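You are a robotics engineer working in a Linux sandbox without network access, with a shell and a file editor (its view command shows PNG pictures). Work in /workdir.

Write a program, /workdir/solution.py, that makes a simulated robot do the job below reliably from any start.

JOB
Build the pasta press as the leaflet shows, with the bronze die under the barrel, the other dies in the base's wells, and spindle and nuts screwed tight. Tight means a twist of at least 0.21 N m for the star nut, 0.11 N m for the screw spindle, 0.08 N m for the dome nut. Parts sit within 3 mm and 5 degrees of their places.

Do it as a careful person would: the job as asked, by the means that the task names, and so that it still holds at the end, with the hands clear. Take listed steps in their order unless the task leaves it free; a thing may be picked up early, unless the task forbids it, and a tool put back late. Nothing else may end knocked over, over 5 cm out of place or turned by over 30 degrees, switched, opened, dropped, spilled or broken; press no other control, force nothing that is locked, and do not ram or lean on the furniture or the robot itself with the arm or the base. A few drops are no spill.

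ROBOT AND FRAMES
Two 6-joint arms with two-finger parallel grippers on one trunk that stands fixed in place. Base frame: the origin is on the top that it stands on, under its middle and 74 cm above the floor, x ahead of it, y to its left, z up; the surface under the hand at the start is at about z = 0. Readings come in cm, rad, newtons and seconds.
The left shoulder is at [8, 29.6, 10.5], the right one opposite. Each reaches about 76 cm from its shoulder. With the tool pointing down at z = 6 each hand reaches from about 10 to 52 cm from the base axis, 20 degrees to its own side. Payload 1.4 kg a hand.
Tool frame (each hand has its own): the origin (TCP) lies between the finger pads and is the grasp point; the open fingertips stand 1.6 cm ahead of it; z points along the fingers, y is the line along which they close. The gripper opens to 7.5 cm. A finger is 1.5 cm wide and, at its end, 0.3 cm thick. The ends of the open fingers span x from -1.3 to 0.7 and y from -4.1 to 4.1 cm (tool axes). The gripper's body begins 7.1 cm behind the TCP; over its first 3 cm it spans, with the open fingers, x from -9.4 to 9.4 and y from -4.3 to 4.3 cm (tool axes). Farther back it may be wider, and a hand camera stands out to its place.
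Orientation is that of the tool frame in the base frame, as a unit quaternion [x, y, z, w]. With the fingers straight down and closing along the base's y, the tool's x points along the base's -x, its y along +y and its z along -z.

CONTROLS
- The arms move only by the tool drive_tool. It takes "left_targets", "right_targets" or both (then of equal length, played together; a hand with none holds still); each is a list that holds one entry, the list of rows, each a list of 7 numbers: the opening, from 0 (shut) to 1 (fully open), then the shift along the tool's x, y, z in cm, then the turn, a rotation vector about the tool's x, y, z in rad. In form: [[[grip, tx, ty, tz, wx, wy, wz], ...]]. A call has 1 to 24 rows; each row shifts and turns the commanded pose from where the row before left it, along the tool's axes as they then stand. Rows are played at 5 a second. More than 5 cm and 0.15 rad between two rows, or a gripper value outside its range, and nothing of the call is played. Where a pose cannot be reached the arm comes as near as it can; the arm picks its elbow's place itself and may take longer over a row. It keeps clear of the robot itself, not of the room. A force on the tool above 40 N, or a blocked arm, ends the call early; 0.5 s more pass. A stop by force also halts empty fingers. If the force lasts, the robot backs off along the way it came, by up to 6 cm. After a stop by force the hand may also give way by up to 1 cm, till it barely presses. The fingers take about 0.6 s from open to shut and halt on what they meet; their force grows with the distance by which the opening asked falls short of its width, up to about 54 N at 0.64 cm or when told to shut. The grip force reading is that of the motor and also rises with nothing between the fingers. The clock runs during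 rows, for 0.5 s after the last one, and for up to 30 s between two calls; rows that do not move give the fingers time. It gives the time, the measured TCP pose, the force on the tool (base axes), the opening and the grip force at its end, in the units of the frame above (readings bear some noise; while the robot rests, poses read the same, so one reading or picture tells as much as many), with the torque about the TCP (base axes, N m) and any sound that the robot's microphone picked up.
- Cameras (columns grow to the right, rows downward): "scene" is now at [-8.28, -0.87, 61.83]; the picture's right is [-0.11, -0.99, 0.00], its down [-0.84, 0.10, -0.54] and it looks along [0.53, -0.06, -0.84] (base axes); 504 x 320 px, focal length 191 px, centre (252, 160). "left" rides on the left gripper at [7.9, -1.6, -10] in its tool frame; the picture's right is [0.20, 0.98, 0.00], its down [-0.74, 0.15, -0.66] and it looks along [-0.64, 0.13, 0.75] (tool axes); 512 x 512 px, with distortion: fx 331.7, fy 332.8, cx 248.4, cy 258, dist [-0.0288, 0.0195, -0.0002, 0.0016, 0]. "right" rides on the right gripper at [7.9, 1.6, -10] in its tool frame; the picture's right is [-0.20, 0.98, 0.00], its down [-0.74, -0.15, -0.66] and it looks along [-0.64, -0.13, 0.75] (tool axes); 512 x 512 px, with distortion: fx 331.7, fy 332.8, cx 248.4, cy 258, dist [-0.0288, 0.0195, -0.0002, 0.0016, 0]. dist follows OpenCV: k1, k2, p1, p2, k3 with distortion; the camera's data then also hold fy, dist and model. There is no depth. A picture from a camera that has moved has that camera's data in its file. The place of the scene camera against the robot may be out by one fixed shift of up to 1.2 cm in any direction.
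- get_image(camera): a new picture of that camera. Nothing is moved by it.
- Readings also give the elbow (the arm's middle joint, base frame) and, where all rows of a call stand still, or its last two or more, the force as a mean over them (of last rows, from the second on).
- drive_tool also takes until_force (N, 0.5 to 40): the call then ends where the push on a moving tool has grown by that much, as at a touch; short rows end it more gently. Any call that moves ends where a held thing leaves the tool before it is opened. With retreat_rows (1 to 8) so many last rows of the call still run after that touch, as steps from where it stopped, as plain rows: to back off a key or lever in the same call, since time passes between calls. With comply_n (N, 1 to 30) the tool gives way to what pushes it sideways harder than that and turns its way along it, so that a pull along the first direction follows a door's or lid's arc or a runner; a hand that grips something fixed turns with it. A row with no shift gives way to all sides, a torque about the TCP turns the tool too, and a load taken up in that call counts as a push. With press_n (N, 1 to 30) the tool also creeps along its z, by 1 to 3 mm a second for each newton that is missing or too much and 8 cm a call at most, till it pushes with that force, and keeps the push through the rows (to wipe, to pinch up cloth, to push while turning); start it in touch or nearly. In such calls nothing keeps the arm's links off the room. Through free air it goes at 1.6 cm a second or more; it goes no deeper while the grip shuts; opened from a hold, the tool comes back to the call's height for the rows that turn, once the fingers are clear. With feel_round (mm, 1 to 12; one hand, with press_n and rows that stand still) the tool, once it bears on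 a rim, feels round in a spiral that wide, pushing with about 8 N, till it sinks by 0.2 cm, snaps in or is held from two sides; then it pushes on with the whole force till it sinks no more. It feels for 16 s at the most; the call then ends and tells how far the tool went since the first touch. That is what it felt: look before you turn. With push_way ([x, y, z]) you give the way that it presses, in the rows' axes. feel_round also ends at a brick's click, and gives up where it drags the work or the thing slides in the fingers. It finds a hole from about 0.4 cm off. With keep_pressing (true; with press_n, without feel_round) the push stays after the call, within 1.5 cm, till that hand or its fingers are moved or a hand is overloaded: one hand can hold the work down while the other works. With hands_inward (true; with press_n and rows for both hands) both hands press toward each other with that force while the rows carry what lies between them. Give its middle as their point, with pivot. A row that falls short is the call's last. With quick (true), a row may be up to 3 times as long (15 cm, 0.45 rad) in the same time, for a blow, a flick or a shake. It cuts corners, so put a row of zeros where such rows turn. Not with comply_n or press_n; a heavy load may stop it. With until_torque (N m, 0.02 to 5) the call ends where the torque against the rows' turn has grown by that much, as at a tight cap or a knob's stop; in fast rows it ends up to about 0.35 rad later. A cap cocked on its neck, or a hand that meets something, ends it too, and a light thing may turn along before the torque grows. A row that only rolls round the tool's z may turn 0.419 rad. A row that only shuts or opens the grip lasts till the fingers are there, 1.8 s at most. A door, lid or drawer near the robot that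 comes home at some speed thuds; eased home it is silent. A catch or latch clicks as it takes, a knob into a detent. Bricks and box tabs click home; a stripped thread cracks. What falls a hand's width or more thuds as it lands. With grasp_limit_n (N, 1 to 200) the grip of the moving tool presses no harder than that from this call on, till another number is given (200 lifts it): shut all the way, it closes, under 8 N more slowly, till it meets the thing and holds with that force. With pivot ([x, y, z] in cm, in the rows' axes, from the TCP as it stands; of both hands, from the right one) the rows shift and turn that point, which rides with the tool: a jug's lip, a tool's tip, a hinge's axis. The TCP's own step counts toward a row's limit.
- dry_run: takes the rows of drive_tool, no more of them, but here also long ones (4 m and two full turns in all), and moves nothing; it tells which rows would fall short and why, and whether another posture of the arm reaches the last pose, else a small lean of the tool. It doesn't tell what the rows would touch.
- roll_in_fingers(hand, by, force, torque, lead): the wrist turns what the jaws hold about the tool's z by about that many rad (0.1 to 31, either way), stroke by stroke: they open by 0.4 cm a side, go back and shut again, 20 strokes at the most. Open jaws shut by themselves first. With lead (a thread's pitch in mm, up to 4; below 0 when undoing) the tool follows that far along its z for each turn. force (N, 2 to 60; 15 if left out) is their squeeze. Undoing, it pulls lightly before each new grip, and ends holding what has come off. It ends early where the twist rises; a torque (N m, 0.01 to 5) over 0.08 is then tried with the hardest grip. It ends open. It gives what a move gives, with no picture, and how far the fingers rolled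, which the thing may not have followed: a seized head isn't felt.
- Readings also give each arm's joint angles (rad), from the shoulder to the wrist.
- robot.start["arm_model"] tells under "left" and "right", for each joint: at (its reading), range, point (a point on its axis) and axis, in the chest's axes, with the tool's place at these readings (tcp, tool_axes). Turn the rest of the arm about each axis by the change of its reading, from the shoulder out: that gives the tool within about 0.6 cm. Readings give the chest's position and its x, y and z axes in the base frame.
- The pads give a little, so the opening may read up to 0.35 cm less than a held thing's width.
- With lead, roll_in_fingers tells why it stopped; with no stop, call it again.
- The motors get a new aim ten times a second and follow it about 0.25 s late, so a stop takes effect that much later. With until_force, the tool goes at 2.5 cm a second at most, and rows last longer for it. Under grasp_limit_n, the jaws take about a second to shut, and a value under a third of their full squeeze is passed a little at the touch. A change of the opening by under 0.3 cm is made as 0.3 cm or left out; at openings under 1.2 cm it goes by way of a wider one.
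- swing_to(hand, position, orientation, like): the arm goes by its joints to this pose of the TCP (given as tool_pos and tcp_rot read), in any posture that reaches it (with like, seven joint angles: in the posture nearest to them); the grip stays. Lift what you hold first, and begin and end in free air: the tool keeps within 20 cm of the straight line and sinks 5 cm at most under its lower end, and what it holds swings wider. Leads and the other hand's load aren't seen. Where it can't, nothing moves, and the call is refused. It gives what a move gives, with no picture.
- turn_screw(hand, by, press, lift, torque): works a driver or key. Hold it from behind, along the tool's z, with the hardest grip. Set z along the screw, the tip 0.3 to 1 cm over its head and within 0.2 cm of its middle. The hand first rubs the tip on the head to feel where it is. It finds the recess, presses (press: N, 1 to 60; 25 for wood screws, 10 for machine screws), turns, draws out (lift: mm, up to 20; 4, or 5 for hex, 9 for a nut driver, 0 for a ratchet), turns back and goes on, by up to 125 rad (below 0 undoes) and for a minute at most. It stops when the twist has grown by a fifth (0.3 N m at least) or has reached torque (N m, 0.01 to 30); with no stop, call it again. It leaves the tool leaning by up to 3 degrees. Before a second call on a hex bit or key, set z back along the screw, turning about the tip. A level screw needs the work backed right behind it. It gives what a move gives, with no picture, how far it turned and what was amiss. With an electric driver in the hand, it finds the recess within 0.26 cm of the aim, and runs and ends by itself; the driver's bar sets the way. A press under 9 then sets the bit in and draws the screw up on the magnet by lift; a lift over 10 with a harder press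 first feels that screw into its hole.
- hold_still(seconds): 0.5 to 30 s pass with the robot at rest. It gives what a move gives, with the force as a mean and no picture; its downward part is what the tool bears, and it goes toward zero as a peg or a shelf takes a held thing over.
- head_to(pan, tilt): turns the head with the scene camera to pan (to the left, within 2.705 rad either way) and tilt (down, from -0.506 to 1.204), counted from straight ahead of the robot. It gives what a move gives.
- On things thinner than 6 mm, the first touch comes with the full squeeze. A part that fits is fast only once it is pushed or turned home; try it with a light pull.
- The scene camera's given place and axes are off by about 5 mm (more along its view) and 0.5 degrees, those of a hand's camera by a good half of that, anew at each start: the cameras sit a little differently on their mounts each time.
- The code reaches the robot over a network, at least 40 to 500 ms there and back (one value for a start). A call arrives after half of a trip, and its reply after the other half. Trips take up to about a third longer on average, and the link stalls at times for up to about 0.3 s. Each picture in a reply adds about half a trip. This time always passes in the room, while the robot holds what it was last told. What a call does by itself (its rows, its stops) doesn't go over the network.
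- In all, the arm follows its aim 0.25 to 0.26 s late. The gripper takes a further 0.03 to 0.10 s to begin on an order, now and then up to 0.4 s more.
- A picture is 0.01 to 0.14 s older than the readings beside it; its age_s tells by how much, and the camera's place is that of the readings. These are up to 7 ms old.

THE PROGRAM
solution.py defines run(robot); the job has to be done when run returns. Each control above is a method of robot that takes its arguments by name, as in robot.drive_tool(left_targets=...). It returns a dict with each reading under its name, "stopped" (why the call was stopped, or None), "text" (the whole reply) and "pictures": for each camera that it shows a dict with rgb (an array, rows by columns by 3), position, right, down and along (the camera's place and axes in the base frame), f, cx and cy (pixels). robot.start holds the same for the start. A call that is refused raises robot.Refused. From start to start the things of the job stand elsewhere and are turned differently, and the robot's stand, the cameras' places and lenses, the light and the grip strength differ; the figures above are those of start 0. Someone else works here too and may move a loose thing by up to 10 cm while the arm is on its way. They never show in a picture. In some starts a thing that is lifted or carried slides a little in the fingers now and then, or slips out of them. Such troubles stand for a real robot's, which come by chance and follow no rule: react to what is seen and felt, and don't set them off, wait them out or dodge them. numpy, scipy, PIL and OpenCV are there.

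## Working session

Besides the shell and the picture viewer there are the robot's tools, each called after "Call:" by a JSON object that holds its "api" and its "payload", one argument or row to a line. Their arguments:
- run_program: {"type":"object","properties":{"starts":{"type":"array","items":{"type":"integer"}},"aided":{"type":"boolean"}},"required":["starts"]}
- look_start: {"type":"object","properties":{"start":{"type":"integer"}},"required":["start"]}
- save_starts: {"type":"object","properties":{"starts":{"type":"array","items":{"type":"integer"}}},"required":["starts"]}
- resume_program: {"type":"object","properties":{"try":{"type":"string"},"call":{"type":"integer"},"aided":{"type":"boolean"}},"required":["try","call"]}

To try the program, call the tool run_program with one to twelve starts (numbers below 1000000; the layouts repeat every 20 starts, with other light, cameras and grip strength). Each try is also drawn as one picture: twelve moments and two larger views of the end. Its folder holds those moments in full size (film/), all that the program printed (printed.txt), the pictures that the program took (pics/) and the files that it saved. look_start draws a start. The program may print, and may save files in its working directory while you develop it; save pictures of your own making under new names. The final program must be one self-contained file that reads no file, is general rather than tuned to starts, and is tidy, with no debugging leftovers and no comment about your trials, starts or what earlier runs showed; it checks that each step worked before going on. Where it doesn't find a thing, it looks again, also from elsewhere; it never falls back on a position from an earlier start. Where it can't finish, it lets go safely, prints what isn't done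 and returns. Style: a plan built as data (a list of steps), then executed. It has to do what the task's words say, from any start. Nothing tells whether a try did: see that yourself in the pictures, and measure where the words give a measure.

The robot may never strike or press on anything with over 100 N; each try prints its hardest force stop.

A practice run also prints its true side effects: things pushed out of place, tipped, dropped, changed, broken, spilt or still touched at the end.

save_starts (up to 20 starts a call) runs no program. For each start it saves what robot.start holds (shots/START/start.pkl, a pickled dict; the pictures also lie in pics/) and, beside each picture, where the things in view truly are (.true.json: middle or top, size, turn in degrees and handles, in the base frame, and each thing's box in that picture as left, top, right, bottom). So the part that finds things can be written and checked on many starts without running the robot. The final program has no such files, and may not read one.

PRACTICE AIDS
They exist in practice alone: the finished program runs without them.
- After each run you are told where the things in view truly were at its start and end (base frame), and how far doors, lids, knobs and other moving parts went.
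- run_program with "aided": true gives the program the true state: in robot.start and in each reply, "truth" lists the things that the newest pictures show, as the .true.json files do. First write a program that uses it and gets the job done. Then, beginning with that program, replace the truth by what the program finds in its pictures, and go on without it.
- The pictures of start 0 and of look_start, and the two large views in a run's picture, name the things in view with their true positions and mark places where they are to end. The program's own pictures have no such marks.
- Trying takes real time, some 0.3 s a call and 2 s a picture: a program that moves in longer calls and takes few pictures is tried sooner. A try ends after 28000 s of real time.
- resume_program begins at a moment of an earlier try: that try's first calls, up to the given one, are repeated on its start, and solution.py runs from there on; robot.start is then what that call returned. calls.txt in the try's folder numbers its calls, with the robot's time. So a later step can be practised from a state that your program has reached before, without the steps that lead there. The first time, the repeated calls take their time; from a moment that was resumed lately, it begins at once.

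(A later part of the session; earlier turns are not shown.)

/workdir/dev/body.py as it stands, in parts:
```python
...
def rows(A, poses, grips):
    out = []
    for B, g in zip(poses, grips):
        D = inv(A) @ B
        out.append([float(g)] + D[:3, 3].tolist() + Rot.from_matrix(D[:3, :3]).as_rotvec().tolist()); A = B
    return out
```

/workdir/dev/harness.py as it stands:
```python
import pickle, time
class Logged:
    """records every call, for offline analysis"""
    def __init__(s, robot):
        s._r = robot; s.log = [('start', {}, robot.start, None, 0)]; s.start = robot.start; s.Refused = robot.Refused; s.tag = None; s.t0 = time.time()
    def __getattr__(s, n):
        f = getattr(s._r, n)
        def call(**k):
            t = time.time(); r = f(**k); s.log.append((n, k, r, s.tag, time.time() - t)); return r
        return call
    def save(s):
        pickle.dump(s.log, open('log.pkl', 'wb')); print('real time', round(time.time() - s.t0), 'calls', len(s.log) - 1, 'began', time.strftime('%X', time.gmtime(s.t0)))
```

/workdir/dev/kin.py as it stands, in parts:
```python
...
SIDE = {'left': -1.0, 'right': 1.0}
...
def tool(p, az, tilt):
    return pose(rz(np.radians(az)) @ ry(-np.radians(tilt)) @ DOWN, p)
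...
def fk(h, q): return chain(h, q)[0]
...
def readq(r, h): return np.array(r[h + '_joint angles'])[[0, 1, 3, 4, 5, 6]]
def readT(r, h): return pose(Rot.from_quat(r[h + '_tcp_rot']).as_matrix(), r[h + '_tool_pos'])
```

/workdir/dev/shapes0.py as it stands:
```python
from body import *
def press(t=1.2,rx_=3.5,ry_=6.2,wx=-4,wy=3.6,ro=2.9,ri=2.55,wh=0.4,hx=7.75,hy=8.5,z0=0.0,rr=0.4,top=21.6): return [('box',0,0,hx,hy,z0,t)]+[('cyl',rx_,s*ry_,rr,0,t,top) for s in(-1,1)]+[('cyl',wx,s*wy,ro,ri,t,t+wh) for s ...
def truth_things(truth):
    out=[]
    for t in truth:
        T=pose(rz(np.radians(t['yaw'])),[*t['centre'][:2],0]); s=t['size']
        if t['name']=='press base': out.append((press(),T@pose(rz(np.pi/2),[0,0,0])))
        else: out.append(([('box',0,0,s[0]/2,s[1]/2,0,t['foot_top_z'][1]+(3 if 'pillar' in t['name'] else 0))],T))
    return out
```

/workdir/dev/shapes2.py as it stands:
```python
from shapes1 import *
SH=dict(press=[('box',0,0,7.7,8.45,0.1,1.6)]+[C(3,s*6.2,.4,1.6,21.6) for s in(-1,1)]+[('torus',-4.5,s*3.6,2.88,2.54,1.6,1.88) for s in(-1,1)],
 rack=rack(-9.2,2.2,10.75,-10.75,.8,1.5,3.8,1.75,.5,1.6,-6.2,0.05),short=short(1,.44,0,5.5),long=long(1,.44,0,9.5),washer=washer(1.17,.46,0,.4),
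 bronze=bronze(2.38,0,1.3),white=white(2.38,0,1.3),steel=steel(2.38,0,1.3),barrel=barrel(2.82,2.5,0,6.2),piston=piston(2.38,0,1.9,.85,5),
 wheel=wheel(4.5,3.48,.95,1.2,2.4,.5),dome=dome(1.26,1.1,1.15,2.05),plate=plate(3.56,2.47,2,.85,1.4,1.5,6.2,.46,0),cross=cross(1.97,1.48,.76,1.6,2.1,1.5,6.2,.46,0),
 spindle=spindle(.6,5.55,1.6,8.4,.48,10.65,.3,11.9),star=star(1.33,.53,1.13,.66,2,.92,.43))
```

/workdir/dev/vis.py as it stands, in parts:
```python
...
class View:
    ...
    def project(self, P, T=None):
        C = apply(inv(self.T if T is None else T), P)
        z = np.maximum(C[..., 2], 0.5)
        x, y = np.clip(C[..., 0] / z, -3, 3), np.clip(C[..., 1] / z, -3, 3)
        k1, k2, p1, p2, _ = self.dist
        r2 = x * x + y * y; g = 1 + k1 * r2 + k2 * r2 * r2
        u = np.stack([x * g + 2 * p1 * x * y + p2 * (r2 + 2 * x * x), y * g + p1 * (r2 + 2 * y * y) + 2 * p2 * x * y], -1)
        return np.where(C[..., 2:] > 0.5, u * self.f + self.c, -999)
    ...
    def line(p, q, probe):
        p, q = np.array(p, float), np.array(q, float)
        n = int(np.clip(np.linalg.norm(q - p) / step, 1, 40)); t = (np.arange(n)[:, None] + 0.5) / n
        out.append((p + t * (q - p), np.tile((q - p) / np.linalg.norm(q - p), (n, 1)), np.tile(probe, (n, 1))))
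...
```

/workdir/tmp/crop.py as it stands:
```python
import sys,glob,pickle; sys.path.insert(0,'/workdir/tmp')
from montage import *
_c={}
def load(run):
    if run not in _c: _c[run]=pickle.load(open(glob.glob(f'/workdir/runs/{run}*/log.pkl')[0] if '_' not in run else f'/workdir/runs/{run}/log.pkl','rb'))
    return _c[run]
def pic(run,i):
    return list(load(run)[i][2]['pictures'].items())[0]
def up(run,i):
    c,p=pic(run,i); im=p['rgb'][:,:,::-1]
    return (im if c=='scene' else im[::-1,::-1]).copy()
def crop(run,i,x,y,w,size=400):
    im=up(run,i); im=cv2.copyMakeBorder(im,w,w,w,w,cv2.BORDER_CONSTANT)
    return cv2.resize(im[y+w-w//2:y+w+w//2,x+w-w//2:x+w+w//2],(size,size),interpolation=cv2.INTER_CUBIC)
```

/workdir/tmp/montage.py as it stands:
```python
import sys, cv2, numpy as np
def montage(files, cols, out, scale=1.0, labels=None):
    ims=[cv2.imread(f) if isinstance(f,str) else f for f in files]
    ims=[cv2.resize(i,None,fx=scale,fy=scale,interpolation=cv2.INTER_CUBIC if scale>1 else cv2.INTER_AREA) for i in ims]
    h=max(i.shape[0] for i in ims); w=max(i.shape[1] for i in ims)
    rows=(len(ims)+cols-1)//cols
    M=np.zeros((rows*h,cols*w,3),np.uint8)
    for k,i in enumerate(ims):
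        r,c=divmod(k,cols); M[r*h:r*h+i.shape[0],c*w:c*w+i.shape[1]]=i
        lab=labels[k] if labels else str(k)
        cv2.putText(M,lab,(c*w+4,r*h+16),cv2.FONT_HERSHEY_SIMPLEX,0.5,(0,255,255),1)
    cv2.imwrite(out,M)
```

```bash
cd /workdir && cp solution.py dev/exp_calib.py && cat > solution.py <<'E'
import sys; sys.path.insert(0,'/workdir/dev')
from shapes0 import *
from harness import Logged
import pickle
def run(robot):
    robot=Logged(robot); D=[]
    try: go(robot,D)
    finally: robot.save(); pickle.dump(D,open('d.pkl','wb'))
LAG=np.array([8,11,17,15,14,10])*1e-3
def go(robot,D):
    rng=np.random.default_rng(1)
    C={h:readT(robot.start,h) for h in SIDE}
    def send(tag,Qs):
        k={}
        for h in SIDE:
            Ts=[fk(h,q) for q in Qs[h]]; k[h+'_targets']=[rows(C[h],Ts,[1]*len(Ts))]; C[h]=Ts[-1]
        r=robot.drive_tool(**k); D.append((tag,r['t'],{h:(Qs[h][-1],readq(r,h),readT(r,h)) for h in SIDE})); return r
    def goto(T):
        Qs={h:np.linspace(ik(h,C[h]),ik(h,T[h]),16)[1:] for h in SIDE}; send('go',Qs)
    P={h:C[h][:3,3] for h in SIDE}; az={h:np.degrees(np.arctan2(P[h][1]+30*SIDE[h],P[h][0]-6)) for h in SIDE}
    goto({h:tool(P[h]+[0,0,3],az[h],5) for h in SIDE}); goto({h:tool(P[h]+[0,0,9],az[h],25) for h in SIDE})
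    goto({'left':tool([32,30,24],-10,45),'right':tool([34,-20,24],30,45)})
    Q={h:ik(h,C[h]) for h in SIDE}
    def rel(tag,ds): return send(tag,{h:[Q[h]+d for d in ds] for h in SIDE})
    for k in list(range(0,40,4))+list(range(40,-40,-4))+list(range(-40,1,4)): rel('stair',[np.ones(6)*k*1e-3])
    for k in range(4): rel('hold',[np.zeros(6)]*10)
    for name,amps in [('d1',[2,-2,2,-1.8,1.6,-1.4,1.2,-1,0]),('d2',[1.6,1.6,-1.5,-1.5,1.3,1.3,-1.15,-1.15,1,1,-.85,-.85,.7,.7,0]),('d3',[3,-3,3,-3,2.5,-2.5,2,-2,1.5,-1.5,1,-1,0]),('up',[-2.5,-2.5,-2.5,-2,-1.5,-1,-.5,0,0,0])]:
        for k in range(7):
            c=rng.normal(0,0.012,6); rel(name,[c]*2+[c+a*LAG for a in amps]); rel(name+'h',[c])
E
```

```text
(no output)
```

Call:
{"api": "run_program", "payload": {
  "starts": [21,6],
  "aided": true
}}

```text
start 21: the program crashed; ended at 53 s after 49 calls; force stops 0; side effects: none; picture: runs/009_start21/film.png
truly, at the start (base frame, cm): press base middle [31.0, 10.1, 10.8], turned -87.0 degrees; short pillar middle [42.7, 36.8, 3.6], turned -77.0 degrees; long pillar middle [41.5, 42.2, 5.6], turned -77.0 degrees; brass washer middle [35.5, 40.8, 1.8], turned -77.0 degrees; short pillar middle [45.2, 26.1, 3.6], turned -77.0 degrees; long pillar middle [43.9, 31.4, 5.6], turned -77.0 degrees; brass washer middle [36.7, 35.4, 1.8], turned -77.0 degrees; die plate middle [17.4, -11.3, 0.7], turned -121.0 degrees; crosshead bar middle [13.4, 16.6, 1.1], turned -91.0 degrees; bronze die middle [34.0, -4.5, 0.7], turned -110.0 degrees; white die middle [34.0, -12.7, 0.7], turned -85.0 degrees; brass barrel middle [36.3, -20.2, 3.1], turned -91.0 degrees; nylon piston middle [27.4, -25.3, 2.5], turned -108.0 degrees; hand wheel middle [33.0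, -35.9, 1.2], turned -86.0 degrees; star nut middle [18.8, 32.4, 1.0], turned -78.0 degrees; screw spindle middle [38.2, 27.4, 6.8], turned -77.0 degrees
truly, at the end (base frame, cm): press base middle [31.0, 10.1, 10.8], turned -87.0 degrees; short pillar middle [42.7, 36.8, 3.6], turned -77.0 degrees; long pillar middle [41.5, 42.2, 5.6], turned -77.0 degrees; brass washer middle [35.5, 40.8, 1.8], turned -77.0 degrees; short pillar middle [45.2, 26.1, 3.6], turned -77.0 degrees; long pillar middle [43.9, 31.4, 5.6], turned -77.0 degrees; brass washer middle [36.7, 35.4, 1.8], turned -77.0 degrees; die plate middle [17.4, -11.3, 0.7], turned -121.0 degrees; crosshead bar middle [13.4, 16.6, 1.1], turned -91.0 degrees; bronze die middle [34.0, -4.5, 0.7], turned -110.0 degrees; white die middle [34.0, -12.7, 0.7], turned -85.0 degrees; steel die middle [31.0, 51.2, 0.7], turned -66.0 degrees; brass barrel middle [36.3, -20.2, 3.1], turned -91.0 degrees; nylon piston middle [27.4, -25.3, 2.5], turned -108.0 degrees; hand wheel middle [33.0, -35.9, 1.2], turned -86.0 degrees; star nut middle [18.8, 32.4, 1.0], turned -78.0 degrees
real time 57 calls 48 began 09:18:39
Traceback (most recent call last):
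  File "solution.py", line 7, in run
    try: go(robot,D)
         ~~^^^^^^^^^
  File "solution.py", line 29, in go
    c=rng.normal(0,0.012,6); rel(name,[c]*2+[c+a*LAG for a in amps]); rel(name+'h',[c])
                             ~~~^^^^^^^^^^^^^^^^^^^^^^^^^^^^^^^^^^^^
  File "solution.py", line 24, in rel
    def rel(tag,ds): return send(tag,{h:[Q[h]+d for d in ds] for h in SIDE})
                            ~~~~^^^^^^^^^^^^^^^^^^^^^^^^^^^^^^^^^^^^^^^^^^^^
  File "solution.py", line 17, in send
    r=robot.drive_tool(**k); D.append((tag,r['t'],{h:(Qs[h][-1],readq(r,h),readT(r,h)) for h in SIDE})); return r
  File "/workdir/dev/harness.py", line 9, in call
    t = time.time(); r = f(**k); s.log.append((n, k, r, s.tag, time.time() - t)); return r
                         ~^^^^^
Refused: row 4 steps farther than a row can; nothing moved

start 6: the program crashed; ended at 54 s after 49 calls; force stops 0; side effects: none; picture: runs/009_start6/film.png
truly, at the start (base frame, cm): press base middle [33.9, 10.4, 10.8], turned -82.0 degrees; short pillar middle [46.3, 36.8, 3.6], turned -88.0 degrees; long pillar middle [46.1, 42.3, 5.6], turned -88.0 degrees; brass washer middle [39.9, 42.1, 1.8], turned -88.0 degrees; short pillar middle [46.7, 25.8, 3.6], turned -88.0 degrees; long pillar middle [46.5, 31.3, 5.6], turned -88.0 degrees; brass washer middle [40.1, 36.6, 1.8], turned -88.0 degrees; die plate middle [15.2, -11.2, 0.7], turned -98.0 degrees; crosshead bar middle [26.8, 31.1, 1.1], turned -76.0 degrees; bronze die middle [39.9, -4.6, 0.7], turned -94.0 degrees; white die middle [40.2, -12.6, 0.7], turned -51.0 degrees; steel die middle [38.6, 51.5, 0.7], turned -84.0 degrees; brass barrel middle [35.6, -22.6, 3.1], turned -95.0 degrees;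 nylon piston middle [25.4, -16.3, 2.5], turned -60.0 degrees; hand wheel middle [37.8, -34.1, 1.2], turned -114.0 degrees; star nut middle [11.2, 42.1, 1.0], turned -67.0 degrees
truly, at the end (base frame, cm): press base middle [33.9, 10.4, 10.8], turned -82.0 degrees; short pillar middle [46.3, 36.8, 3.6], turned -88.0 degrees; long pillar middle [46.1, 42.3, 5.6], turned -88.0 degrees; brass washer middle [39.9, 42.1, 1.8], turned -88.0 degrees; short pillar middle [46.7, 25.8, 3.6], turned -88.0 degrees; long pillar middle [46.5, 31.3, 5.6], turned -88.0 degrees; brass washer middle [40.1, 36.6, 1.8], turned -88.0 degrees; die plate middle [15.2, -11.2, 0.7], turned -98.0 degrees; crosshead bar middle [26.8, 31.1, 1.1], turned -76.0 degrees; bronze die middle [39.9, -4.6, 0.7], turned -94.0 degrees; white die middle [40.2, -12.6, 0.7], turned -51.0 degrees; steel die middle [38.6, 51.5, 0.7], turned -84.0 degrees; brass barrel middle [35.6, -22.6, 3.1], turned -95.0 degrees; nylon piston middle [25.4, -16.3, 2.5], turned -60.0 degrees; hand wheel middle [37.8, -34.1, 1.2], turned -114.0 degrees; star nut middle [26.1, 53.9, 1.0], turned -58.0 degrees
real time 56 calls 48 began 09:18:39
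Traceback (most recent call last):
  File "solution.py", line 7, in run
    try: go(robot,D)
         ~~^^^^^^^^^
  File "solution.py", line 29, in go
    c=rng.normal(0,0.012,6); rel(name,[c]*2+[c+a*LAG for a in amps]); rel(name+'h',[c])
                             ~~~^^^^^^^^^^^^^^^^^^^^^^^^^^^^^^^^^^^^
  File "solution.py", line 24, in rel
    def rel(tag,ds): return send(tag,{h:[Q[h]+d for d in ds] for h in SIDE})
                            ~~~~^^^^^^^^^^^^^^^^^^^^^^^^^^^^^^^^^^^^^^^^^^^^
  File "solution.py", line 17, in send
    r=robot.drive_tool(**k); D.append((tag,r['t'],{h:(Qs[h][-1],readq(r,h),readT(r,h)) for h in SIDE})); return r
  File "/workdir/dev/harness.py", line 9, in call
    t = time.time(); r = f(**k); s.log.append((n, k, r, s.tag, time.time() - t)); return r
                         ~^^^^^
Refused: row 4 steps farther than a row can; nothing moved
```

```bash
cd /workdir && sed -i "s/\[2,-2,2,-1.8,1.6,-1.4,1.2,-1,0\]/[1.3,-1.3,1.3,-1.3,1.2,-1.1,1,-.8,0]/; s/\[1.6,1.6,-1.5,-1.5,1.3,1.3,/[1.3,1.3,-1.3,-1.3,1.25,1.25,/; s/('d3',\[3,-3,3,-3,2.5,-2.5,2,-2,1.5,-1.5,1,-1,0\])/('d3',[1.5,1.5,0,-1.5,-1.5,0,1.2,1.2,0,-1.2,-1.2,0,.9,.9,0,-.9,-.9,0])/; s/\[-2.5,-2.5,-2.5,-2,/[-1.5,-2.5,-2.5,-2,/; s/for k in list(range(0,40,4)).*$//" solution.py && cat > tmp/t.py <<'E'
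import sys,pickle; sys.path[:0]=['/workdir/dev','/workdir/tmp']
from kin import *
np.set_printoptions(precision=0,suppress=True,linewidth=170,formatter={'float':lambda x:'%4.0f'%x})
D=pickle.load(open('runs/009_start21/d.pkl','rb')); q0={h:D[2][2][h][0] for h in SIDE}
for tag,t,d in D[2:]:
    print(tag.ljust(5),'%5.1f'%t,'%4.0f'%((d['left'][0]-q0['left'])[0]*1000),*[(d[h][1]-q0[h])*1000 for h in SIDE])
E
python3 tmp/t.py
```

```text
go     10.7    0 [   4   13  -17   26    7    8] [  -8   16  -18   24   16   12]
stair  11.5    0 [   2   13  -16   21    1    4] [  -6   14  -14   17   15    6]
stair  12.2    4 [   4   13   -7   19    3    6] [  -6   12   -7   15   15    6]
stair  13.0    8 [   6   13   -5   19    3    6] [   4   12   -2   15   15    6]
stair  13.7   12 [   6   13   -4   19    3    6] [   4   12    0   15   15    6]
stair  14.7   16 [   9   13    2   19    5    8] [  11   14    5   15   15   10]
stair  15.5   20 [  11   13    3   19   12    8] [  11   14    9   15   15   10]
stair  16.4   24 [  18   15   10   19   19   15] [  18   16   10   15   16   10]
stair  17.2   28 [  18   20   12   19   17   15] [  18   19   12   15   16   15]
stair  17.9   32 [  23   22   17   19   22   24] [  20   26   14   17   16   19]
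stair  18.7   36 [  27   31   17   22   26   24] [  28   32   19   22   23   24]
stair  19.4   40 [  32   31   26   24   31   31] [  28   33   24   24   23   26]
stair  20.2   36 [  30   32   26   24   29   31] [  28   33   26   24   23   26]
stair  21.0   32 [  30   32   26   24   29   31] [  28   33   24   24   25   26]
stair  21.7   28 [  30   32   26   24   29   31] [  23   33   24   24   23   24]
stair  22.5   24 [  27   32   26   24   29   27] [  23   33   24   24   23   24]
stair  23.2   20 [  27   32   26   24   29   27] [  21   33   24   24   23   24]
stair  24.0   16 [  25   32   24   24   29   22] [  18   32   24   24   22   20]
stair  24.8   12 [  18   31   24   24   20   18] [  14   30   23   24   22   15]
stair  25.5    8 [  16   24   24   24   19   15] [  11   25   23   24   18   15]
stair  26.5    4 [   9   17   23   22    8   10] [  11   21   23   22   18   13]
stair  27.2    0 [   2   15   21   19    5    3] [   2   16   17   21   13    8]
stair  28.0   -4 [   2   15   12   15    3    1] [   1   12   14   15    9    8]
stair  28.7   -8 [  -0    8   10   10    1   -2] [  -5   12    9   15    6   -4]
stair  29.5  -12 [  -0    5    5    7    1   -2] [ -10    2    9    3    1   -4]
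stair  30.4  -16 [  -3    1   -0    5   -2   -8] [ -10   -2    3    2   -1  -13]
stair  31.1  -20 [ -12   -6   -2   -0   -7  -15] [ -17   -3   -2   -2   -8  -13]
stair  31.9  -24 [ -13   -9   -7   -4  -13  -18] [ -19   -5  -11   -2   -8  -16]
stair  32.8  -28 [ -19   -9  -16   -6  -16  -22] [ -27  -10  -11   -7  -17  -18]
stair  33.6  -32 [ -27  -15  -17   -9  -25  -29] [ -27  -17  -14  -11  -18  -25]
stair  34.4  -36 [ -26  -20  -19  -16  -25  -29] [ -29  -17  -19  -14  -18  -27]
stair  35.1  -40 [ -29  -20  -26  -18  -30  -32] [ -31  -28  -21  -21  -18  -30]
stair  35.9  -36 [ -29  -22  -28  -18  -32  -32] [ -29  -29  -21  -25  -18  -30]
stair  36.6  -32 [ -29  -22  -28  -20  -30  -30] [ -31  -29  -21  -25  -20  -30]
stair  37.4  -28 [ -27  -22  -26  -20  -30  -30] [ -29  -29  -21  -25  -20  -28]
stair  38.1  -24 [ -27  -22  -26  -20  -30  -30] [ -29  -29  -19  -25  -20  -28]
stair  38.9  -20 [ -24  -22  -26  -20  -27  -29] [ -24  -22  -19  -25  -20  -28]
stair  39.6  -16 [ -20  -22  -26  -20  -20  -25] [ -24  -21  -19  -25  -20  -28]
stair  40.4  -12 [ -17  -18  -24  -20  -20  -23] [ -22  -17  -19  -25  -20  -28]
stair  41.2   -8 [ -15  -16  -17  -20  -14  -20] [ -17  -12  -19  -23  -18  -18]
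stair  42.1   -4 [ -15  -11  -16  -20  -13  -13] [ -10  -12  -16  -23  -13  -11]
stair  43.1    0 [ -10   -9  -10  -20  -13  -11] [  -8  -10  -12  -19  -13   -7]
hold   45.6    0 [  -5   -6   -9  -18   -6   -6] [  -8  -10  -12  -19  -13   -7]
hold   48.2    0 [  -5   -6   -9  -18   -6   -6] [  -8  -10  -11  -19  -13   -7]
hold   50.8    0 [  -5   -6   -9  -16   -6   -6] [  -8   -9  -11  -19  -13   -7]
hold   53.3    0 [  -5   -6   -9  -16   -6   -6] [  -6   -9   -9  -19  -13   -7]
```

Call:
{"api": "run_program", "payload": {
  "starts": [21],
  "aided": true
}}

```text
start 21: the program ran to its end; ended at 142 s after 63 calls; force stops 0; side effects: none; picture: runs/010_start21/film.png
truly, at the start (base frame, cm): press base middle [31.0, 10.1, 10.8], turned -87.0 degrees; short pillar middle [42.7, 36.8, 3.6], turned -77.0 degrees; long pillar middle [41.5, 42.2, 5.6], turned -77.0 degrees; brass washer middle [35.5, 40.8, 1.8], turned -77.0 degrees; short pillar middle [45.2, 26.1, 3.6], turned -77.0 degrees; long pillar middle [43.9, 31.4, 5.6], turned -77.0 degrees; brass washer middle [36.7, 35.4, 1.8], turned -77.0 degrees; die plate middle [17.4, -11.3, 0.7], turned -121.0 degrees; crosshead bar middle [13.4, 16.6, 1.1], turned -91.0 degrees; bronze die middle [34.0, -4.5, 0.7], turned -110.0 degrees; white die middle [34.0, -12.7, 0.7], turned -85.0 degrees; brass barrel middle [36.3, -20.2, 3.1], turned -91.0 degrees; nylon piston middle [27.4, -25.3, 2.5], turned -108.0 degrees; hand wheel middle [33.0, -35.9, 1.2], turned -86.0 degrees; star nut middle [18.8, 32.4, 1.0], turned -78.0 degrees; screw spindle middle [38.2, 27.4, 6.8], turned -77.0 degrees
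truly, at the end (base frame, cm): press base middle [31.0, 10.1, 10.8], turned -87.0 degrees; short pillar middle [42.7, 36.8, 3.6], turned -77.0 degrees; long pillar middle [41.5, 42.2, 5.6], turned -77.0 degrees; brass washer middle [35.5, 40.8, 1.8], turned -77.0 degrees; short pillar middle [45.2, 26.1, 3.6], turned -77.0 degrees; long pillar middle [43.9, 31.4, 5.6], turned -77.0 degrees; brass washer middle [36.7, 35.4, 1.8], turned -77.0 degrees; die plate middle [17.4, -11.3, 0.7], turned -121.0 degrees; crosshead bar middle [13.4, 16.6, 1.1], turned -91.0 degrees; bronze die middle [34.0, -4.5, 0.7], turned -110.0 degrees; white die middle [34.0, -12.7, 0.7], turned -85.0 degrees; steel die middle [31.0, 51.2, 0.7], turned -66.0 degrees; brass barrel middle [36.3, -20.2, 3.1], turned -91.0 degrees; nylon piston middle [27.4, -25.3, 2.5], turned -108.0 degrees; hand wheel middle [33.0, -35.9, 1.2], turned -86.0 degrees; star nut middle [18.8, 32.4, 1.0], turned -78.0 degrees
real time 202 calls 63 began 09:20:21
```

```bash
cd /workdir && cat > tmp/t.py <<'E'
import sys,pickle; sys.path[:0]=['/workdir/dev','/workdir/tmp']
from kin import *
np.set_printoptions(precision=0,suppress=True,linewidth=170,formatter={'float':lambda x:'%4.0f'%x})
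D=pickle.load(open('runs/010_start21/d.pkl','rb'))
for name in ['d1','d1h','d2','d2h','d3','d3h','up','uph']:
    G=[d for d in D if d[0]==name]
    for h in SIDE:
        E=np.array([d[2][h][1]-d[2][h][0] for d in G])*1000; P=np.array([d[2][h][2][:3,3]-fk(h,d[2][h][0])[:3,3] for d in G])*10
        print(name.ljust(4),h[0],E.mean(0),'sd',E.std(0),'mm',np.round(P.mean(0),1).tolist(),np.round(P.std(0),1).tolist())
for tag,t,d in D[7:21]: print(tag,t,*[((d[h][1]-d[h][0])*1000,(d[h][2][:3,3]-fk(h,d[h][0])[:3,3])*100,(d[h][2][:3,3]-fk(h,d[h][1])[:3,3])*100) for h in ['left']])
E
python3 tmp/t.py | sed 's/array//g'
```

```text
d1   l [   1    7   -2    3    1   -1] sd [   2    2    3    8    3    3] mm [0.5, 0.1, -1.4] [1.5, 0.6, 1.3]
d1   r [  -2    8   -0    0    3    0] sd [   2    3    3    8    4    3] mm [1.4, -0.5, -2.2] [1.3, 0.9, 1.7]
d1h  l [   2    7   -2    3    2   -1] sd [   3    1    3    8    2    3] mm [0.5, 0.0, -1.4] [1.5, 0.6, 1.2]
d1h  r [  -1    8    0    0    3    0] sd [   2    3    3    8    4    2] mm [1.4, -0.4, -2.3] [1.3, 0.9, 1.7]
d2   l [  -1    4    3    0   -0   -1] sd [   2    2    2    2    2    2] mm [0.1, 0.2, -1.9] [0.4, 0.5, 0.5]
d2   r [  -1    6    3   -3   -0   -2] sd [   2    2    2    3    1    1] mm [1.3, -0.1, -2.5] [0.7, 0.4, 0.6]
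d2h  l [  -1    4    3    0   -0   -1] sd [   2    2    2    2    2    2] mm [0.1, 0.2, -1.9] [0.4, 0.4, 0.5]
d2h  r [  -1    6    2   -3   -0   -2] sd [   2    2    2    3    1    1] mm [1.3, -0.1, -2.4] [0.7, 0.4, 0.6]
d3   l [  -0    2    1   -1   -2   -1] sd [   1    2    1    1    1    1] mm [0.4, -0.2, -0.5] [0.3, 0.3, 0.6]
d3   r [  -1    2    5   -5   -0   -1] sd [   1    2    2    1    2    2] mm [1.0, -0.1, -1.6] [0.4, 0.4, 0.5]
d3h  l [  -1    2    1   -1   -2   -1] sd [   1    2    1    1    1    1] mm [0.4, -0.2, -0.5] [0.2, 0.3, 0.6]
d3h  r [  -1    2    5   -5   -0   -1] sd [   1    2    2    1    2    2] mm [1.0, -0.1, -1.7] [0.4, 0.5, 0.5]
up   l [  -5   -7  -14  -18   -8   -9] sd [   1    2    2    2    3    2] mm [3.8, 0.8, 9.2] [0.2, 0.6, 0.4]
up   r [  -8   -7  -10  -20  -15  -11] sd [   2    2    3    1    2    2] mm [4.1, 0.6, 9.1] [0.3, 0.4, 0.7]
uph  l [  -5   -7  -14  -17   -8   -9] sd [   1    2    2    2    3    2] mm [3.7, 0.8, 9.1] [0.2, 0.5, 0.5]
uph  r [  -8   -7  -10  -20  -15  -11] sd [   2    2    3    1    2    2] mm [4.1, 0.6, 8.9] [0.3, 0.4, 0.7]
d1 23.7 (([   2,    3,   -6,   14,   -1,    1]), ([ -16,   -6,   -4]), ([   0,    1,   -1]))
d1h 24.5 (([   2,    5,   -6,   14,   -1,    1]), ([ -16,   -6,   -5]), ([  -3,    0,    2]))
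d1 27.2 (([   3,    6,   -5,   -4,    3,   -2]), ([  24,   -0,    7]), ([   3,    0,    0]))
d1h 28.0 (([   3,    6,   -5,   -4,    3,   -2]), ([  23,   -0,    7]), ([   2,    0,    0]))
d1 30.7 (([  -1,    8,    3,   -6,   -0,    2]), ([  20,    3,  -31]), ([   0,   -2,   -8]))
d1h 31.5 (([  -1,    8,    3,   -6,   -0,    2]), ([  20,    3,  -30]), ([   0,   -2,   -7]))
d1 34.3 (([   2,    9,   -3,    4,   -2,   -6]), ([   5,   -4,  -23]), ([  -2,    2,   -5]))
d1h 35.0 (([   4,    9,   -3,    4,   -0,   -6]), ([   5,   -7,  -23]), ([  -2,    1,   -4]))
d1 38.0 (([   1,    7,   -0,    6,    5,    0]), ([  -3,    6,  -24]), ([  -1,    2,   -0]))
d1h 38.7 (([   1,    7,   -0,    6,    5,    0]), ([  -3,    6,  -24]), ([  -1,    2,   -0]))
d1 41.5 (([  -3,    5,    2,   -8,    0,   -2]), ([  18,   11,   -7]), ([  -2,    2,    1]))
d1h 42.3 (([  -3,    5,    2,   -6,    0,   -2]), ([  18,   11,   -7]), ([   3,    2,    4]))
d1 45.0 (([   5,    7,   -4,   14,    6,    2]), ([ -10,   -3,  -19]), ([   4,    2,    1]))
d1h 45.8 (([   5,    7,   -4,   14,    6,    2]), ([ -11,   -4,  -19]), ([   3,    1,    1]))
```

```bash
cd /workdir && df -h . | tail -1 && du -sh runs && ls runs/008_start21/pics | head -5
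cat > tmp/t.py <<'E'
import sys,pickle; sys.path[:0]=['/workdir/dev','/workdir/tmp']
from crop import *
from shapes2 import *
ims=[]
for s in range(20):
    r=pickle.load(open(f'shots/{s}/start.pkl','rb')); v=View(r['pictures']['scene'])
    X,Y=np.meshgrid(np.arange(85,-15,-.3),np.arange(70,-70,-.3),indexing='ij'); uv=v.project(np.stack([X,Y,0*X],-1)).astype(np.float32)
    im=cv2.remap(v.rgb[:,:,::-1].copy(),uv[...,0],uv[...,1],cv2.INTER_LINEAR)
    for x in range(0,81,20): cv2.line(im,(0,int((85-x)/.3)),(999,int((85-x)/.3)),(0,255,0),1)
    for y in range(-60,61,30): cv2.line(im,(int((70-y)/.3),0),(int((70-y)/.3),999),(0,255,0),1)
    ims.append(im)
montage(ims,4,'tmp/m0.png')
E
python3 tmp/t.py
```

```text
/dev/vda        252G  2.0G   80G   3% /
469M	runs
000_left.json
000_left.png
000_right.json
000_right.png
000_scene.json
```

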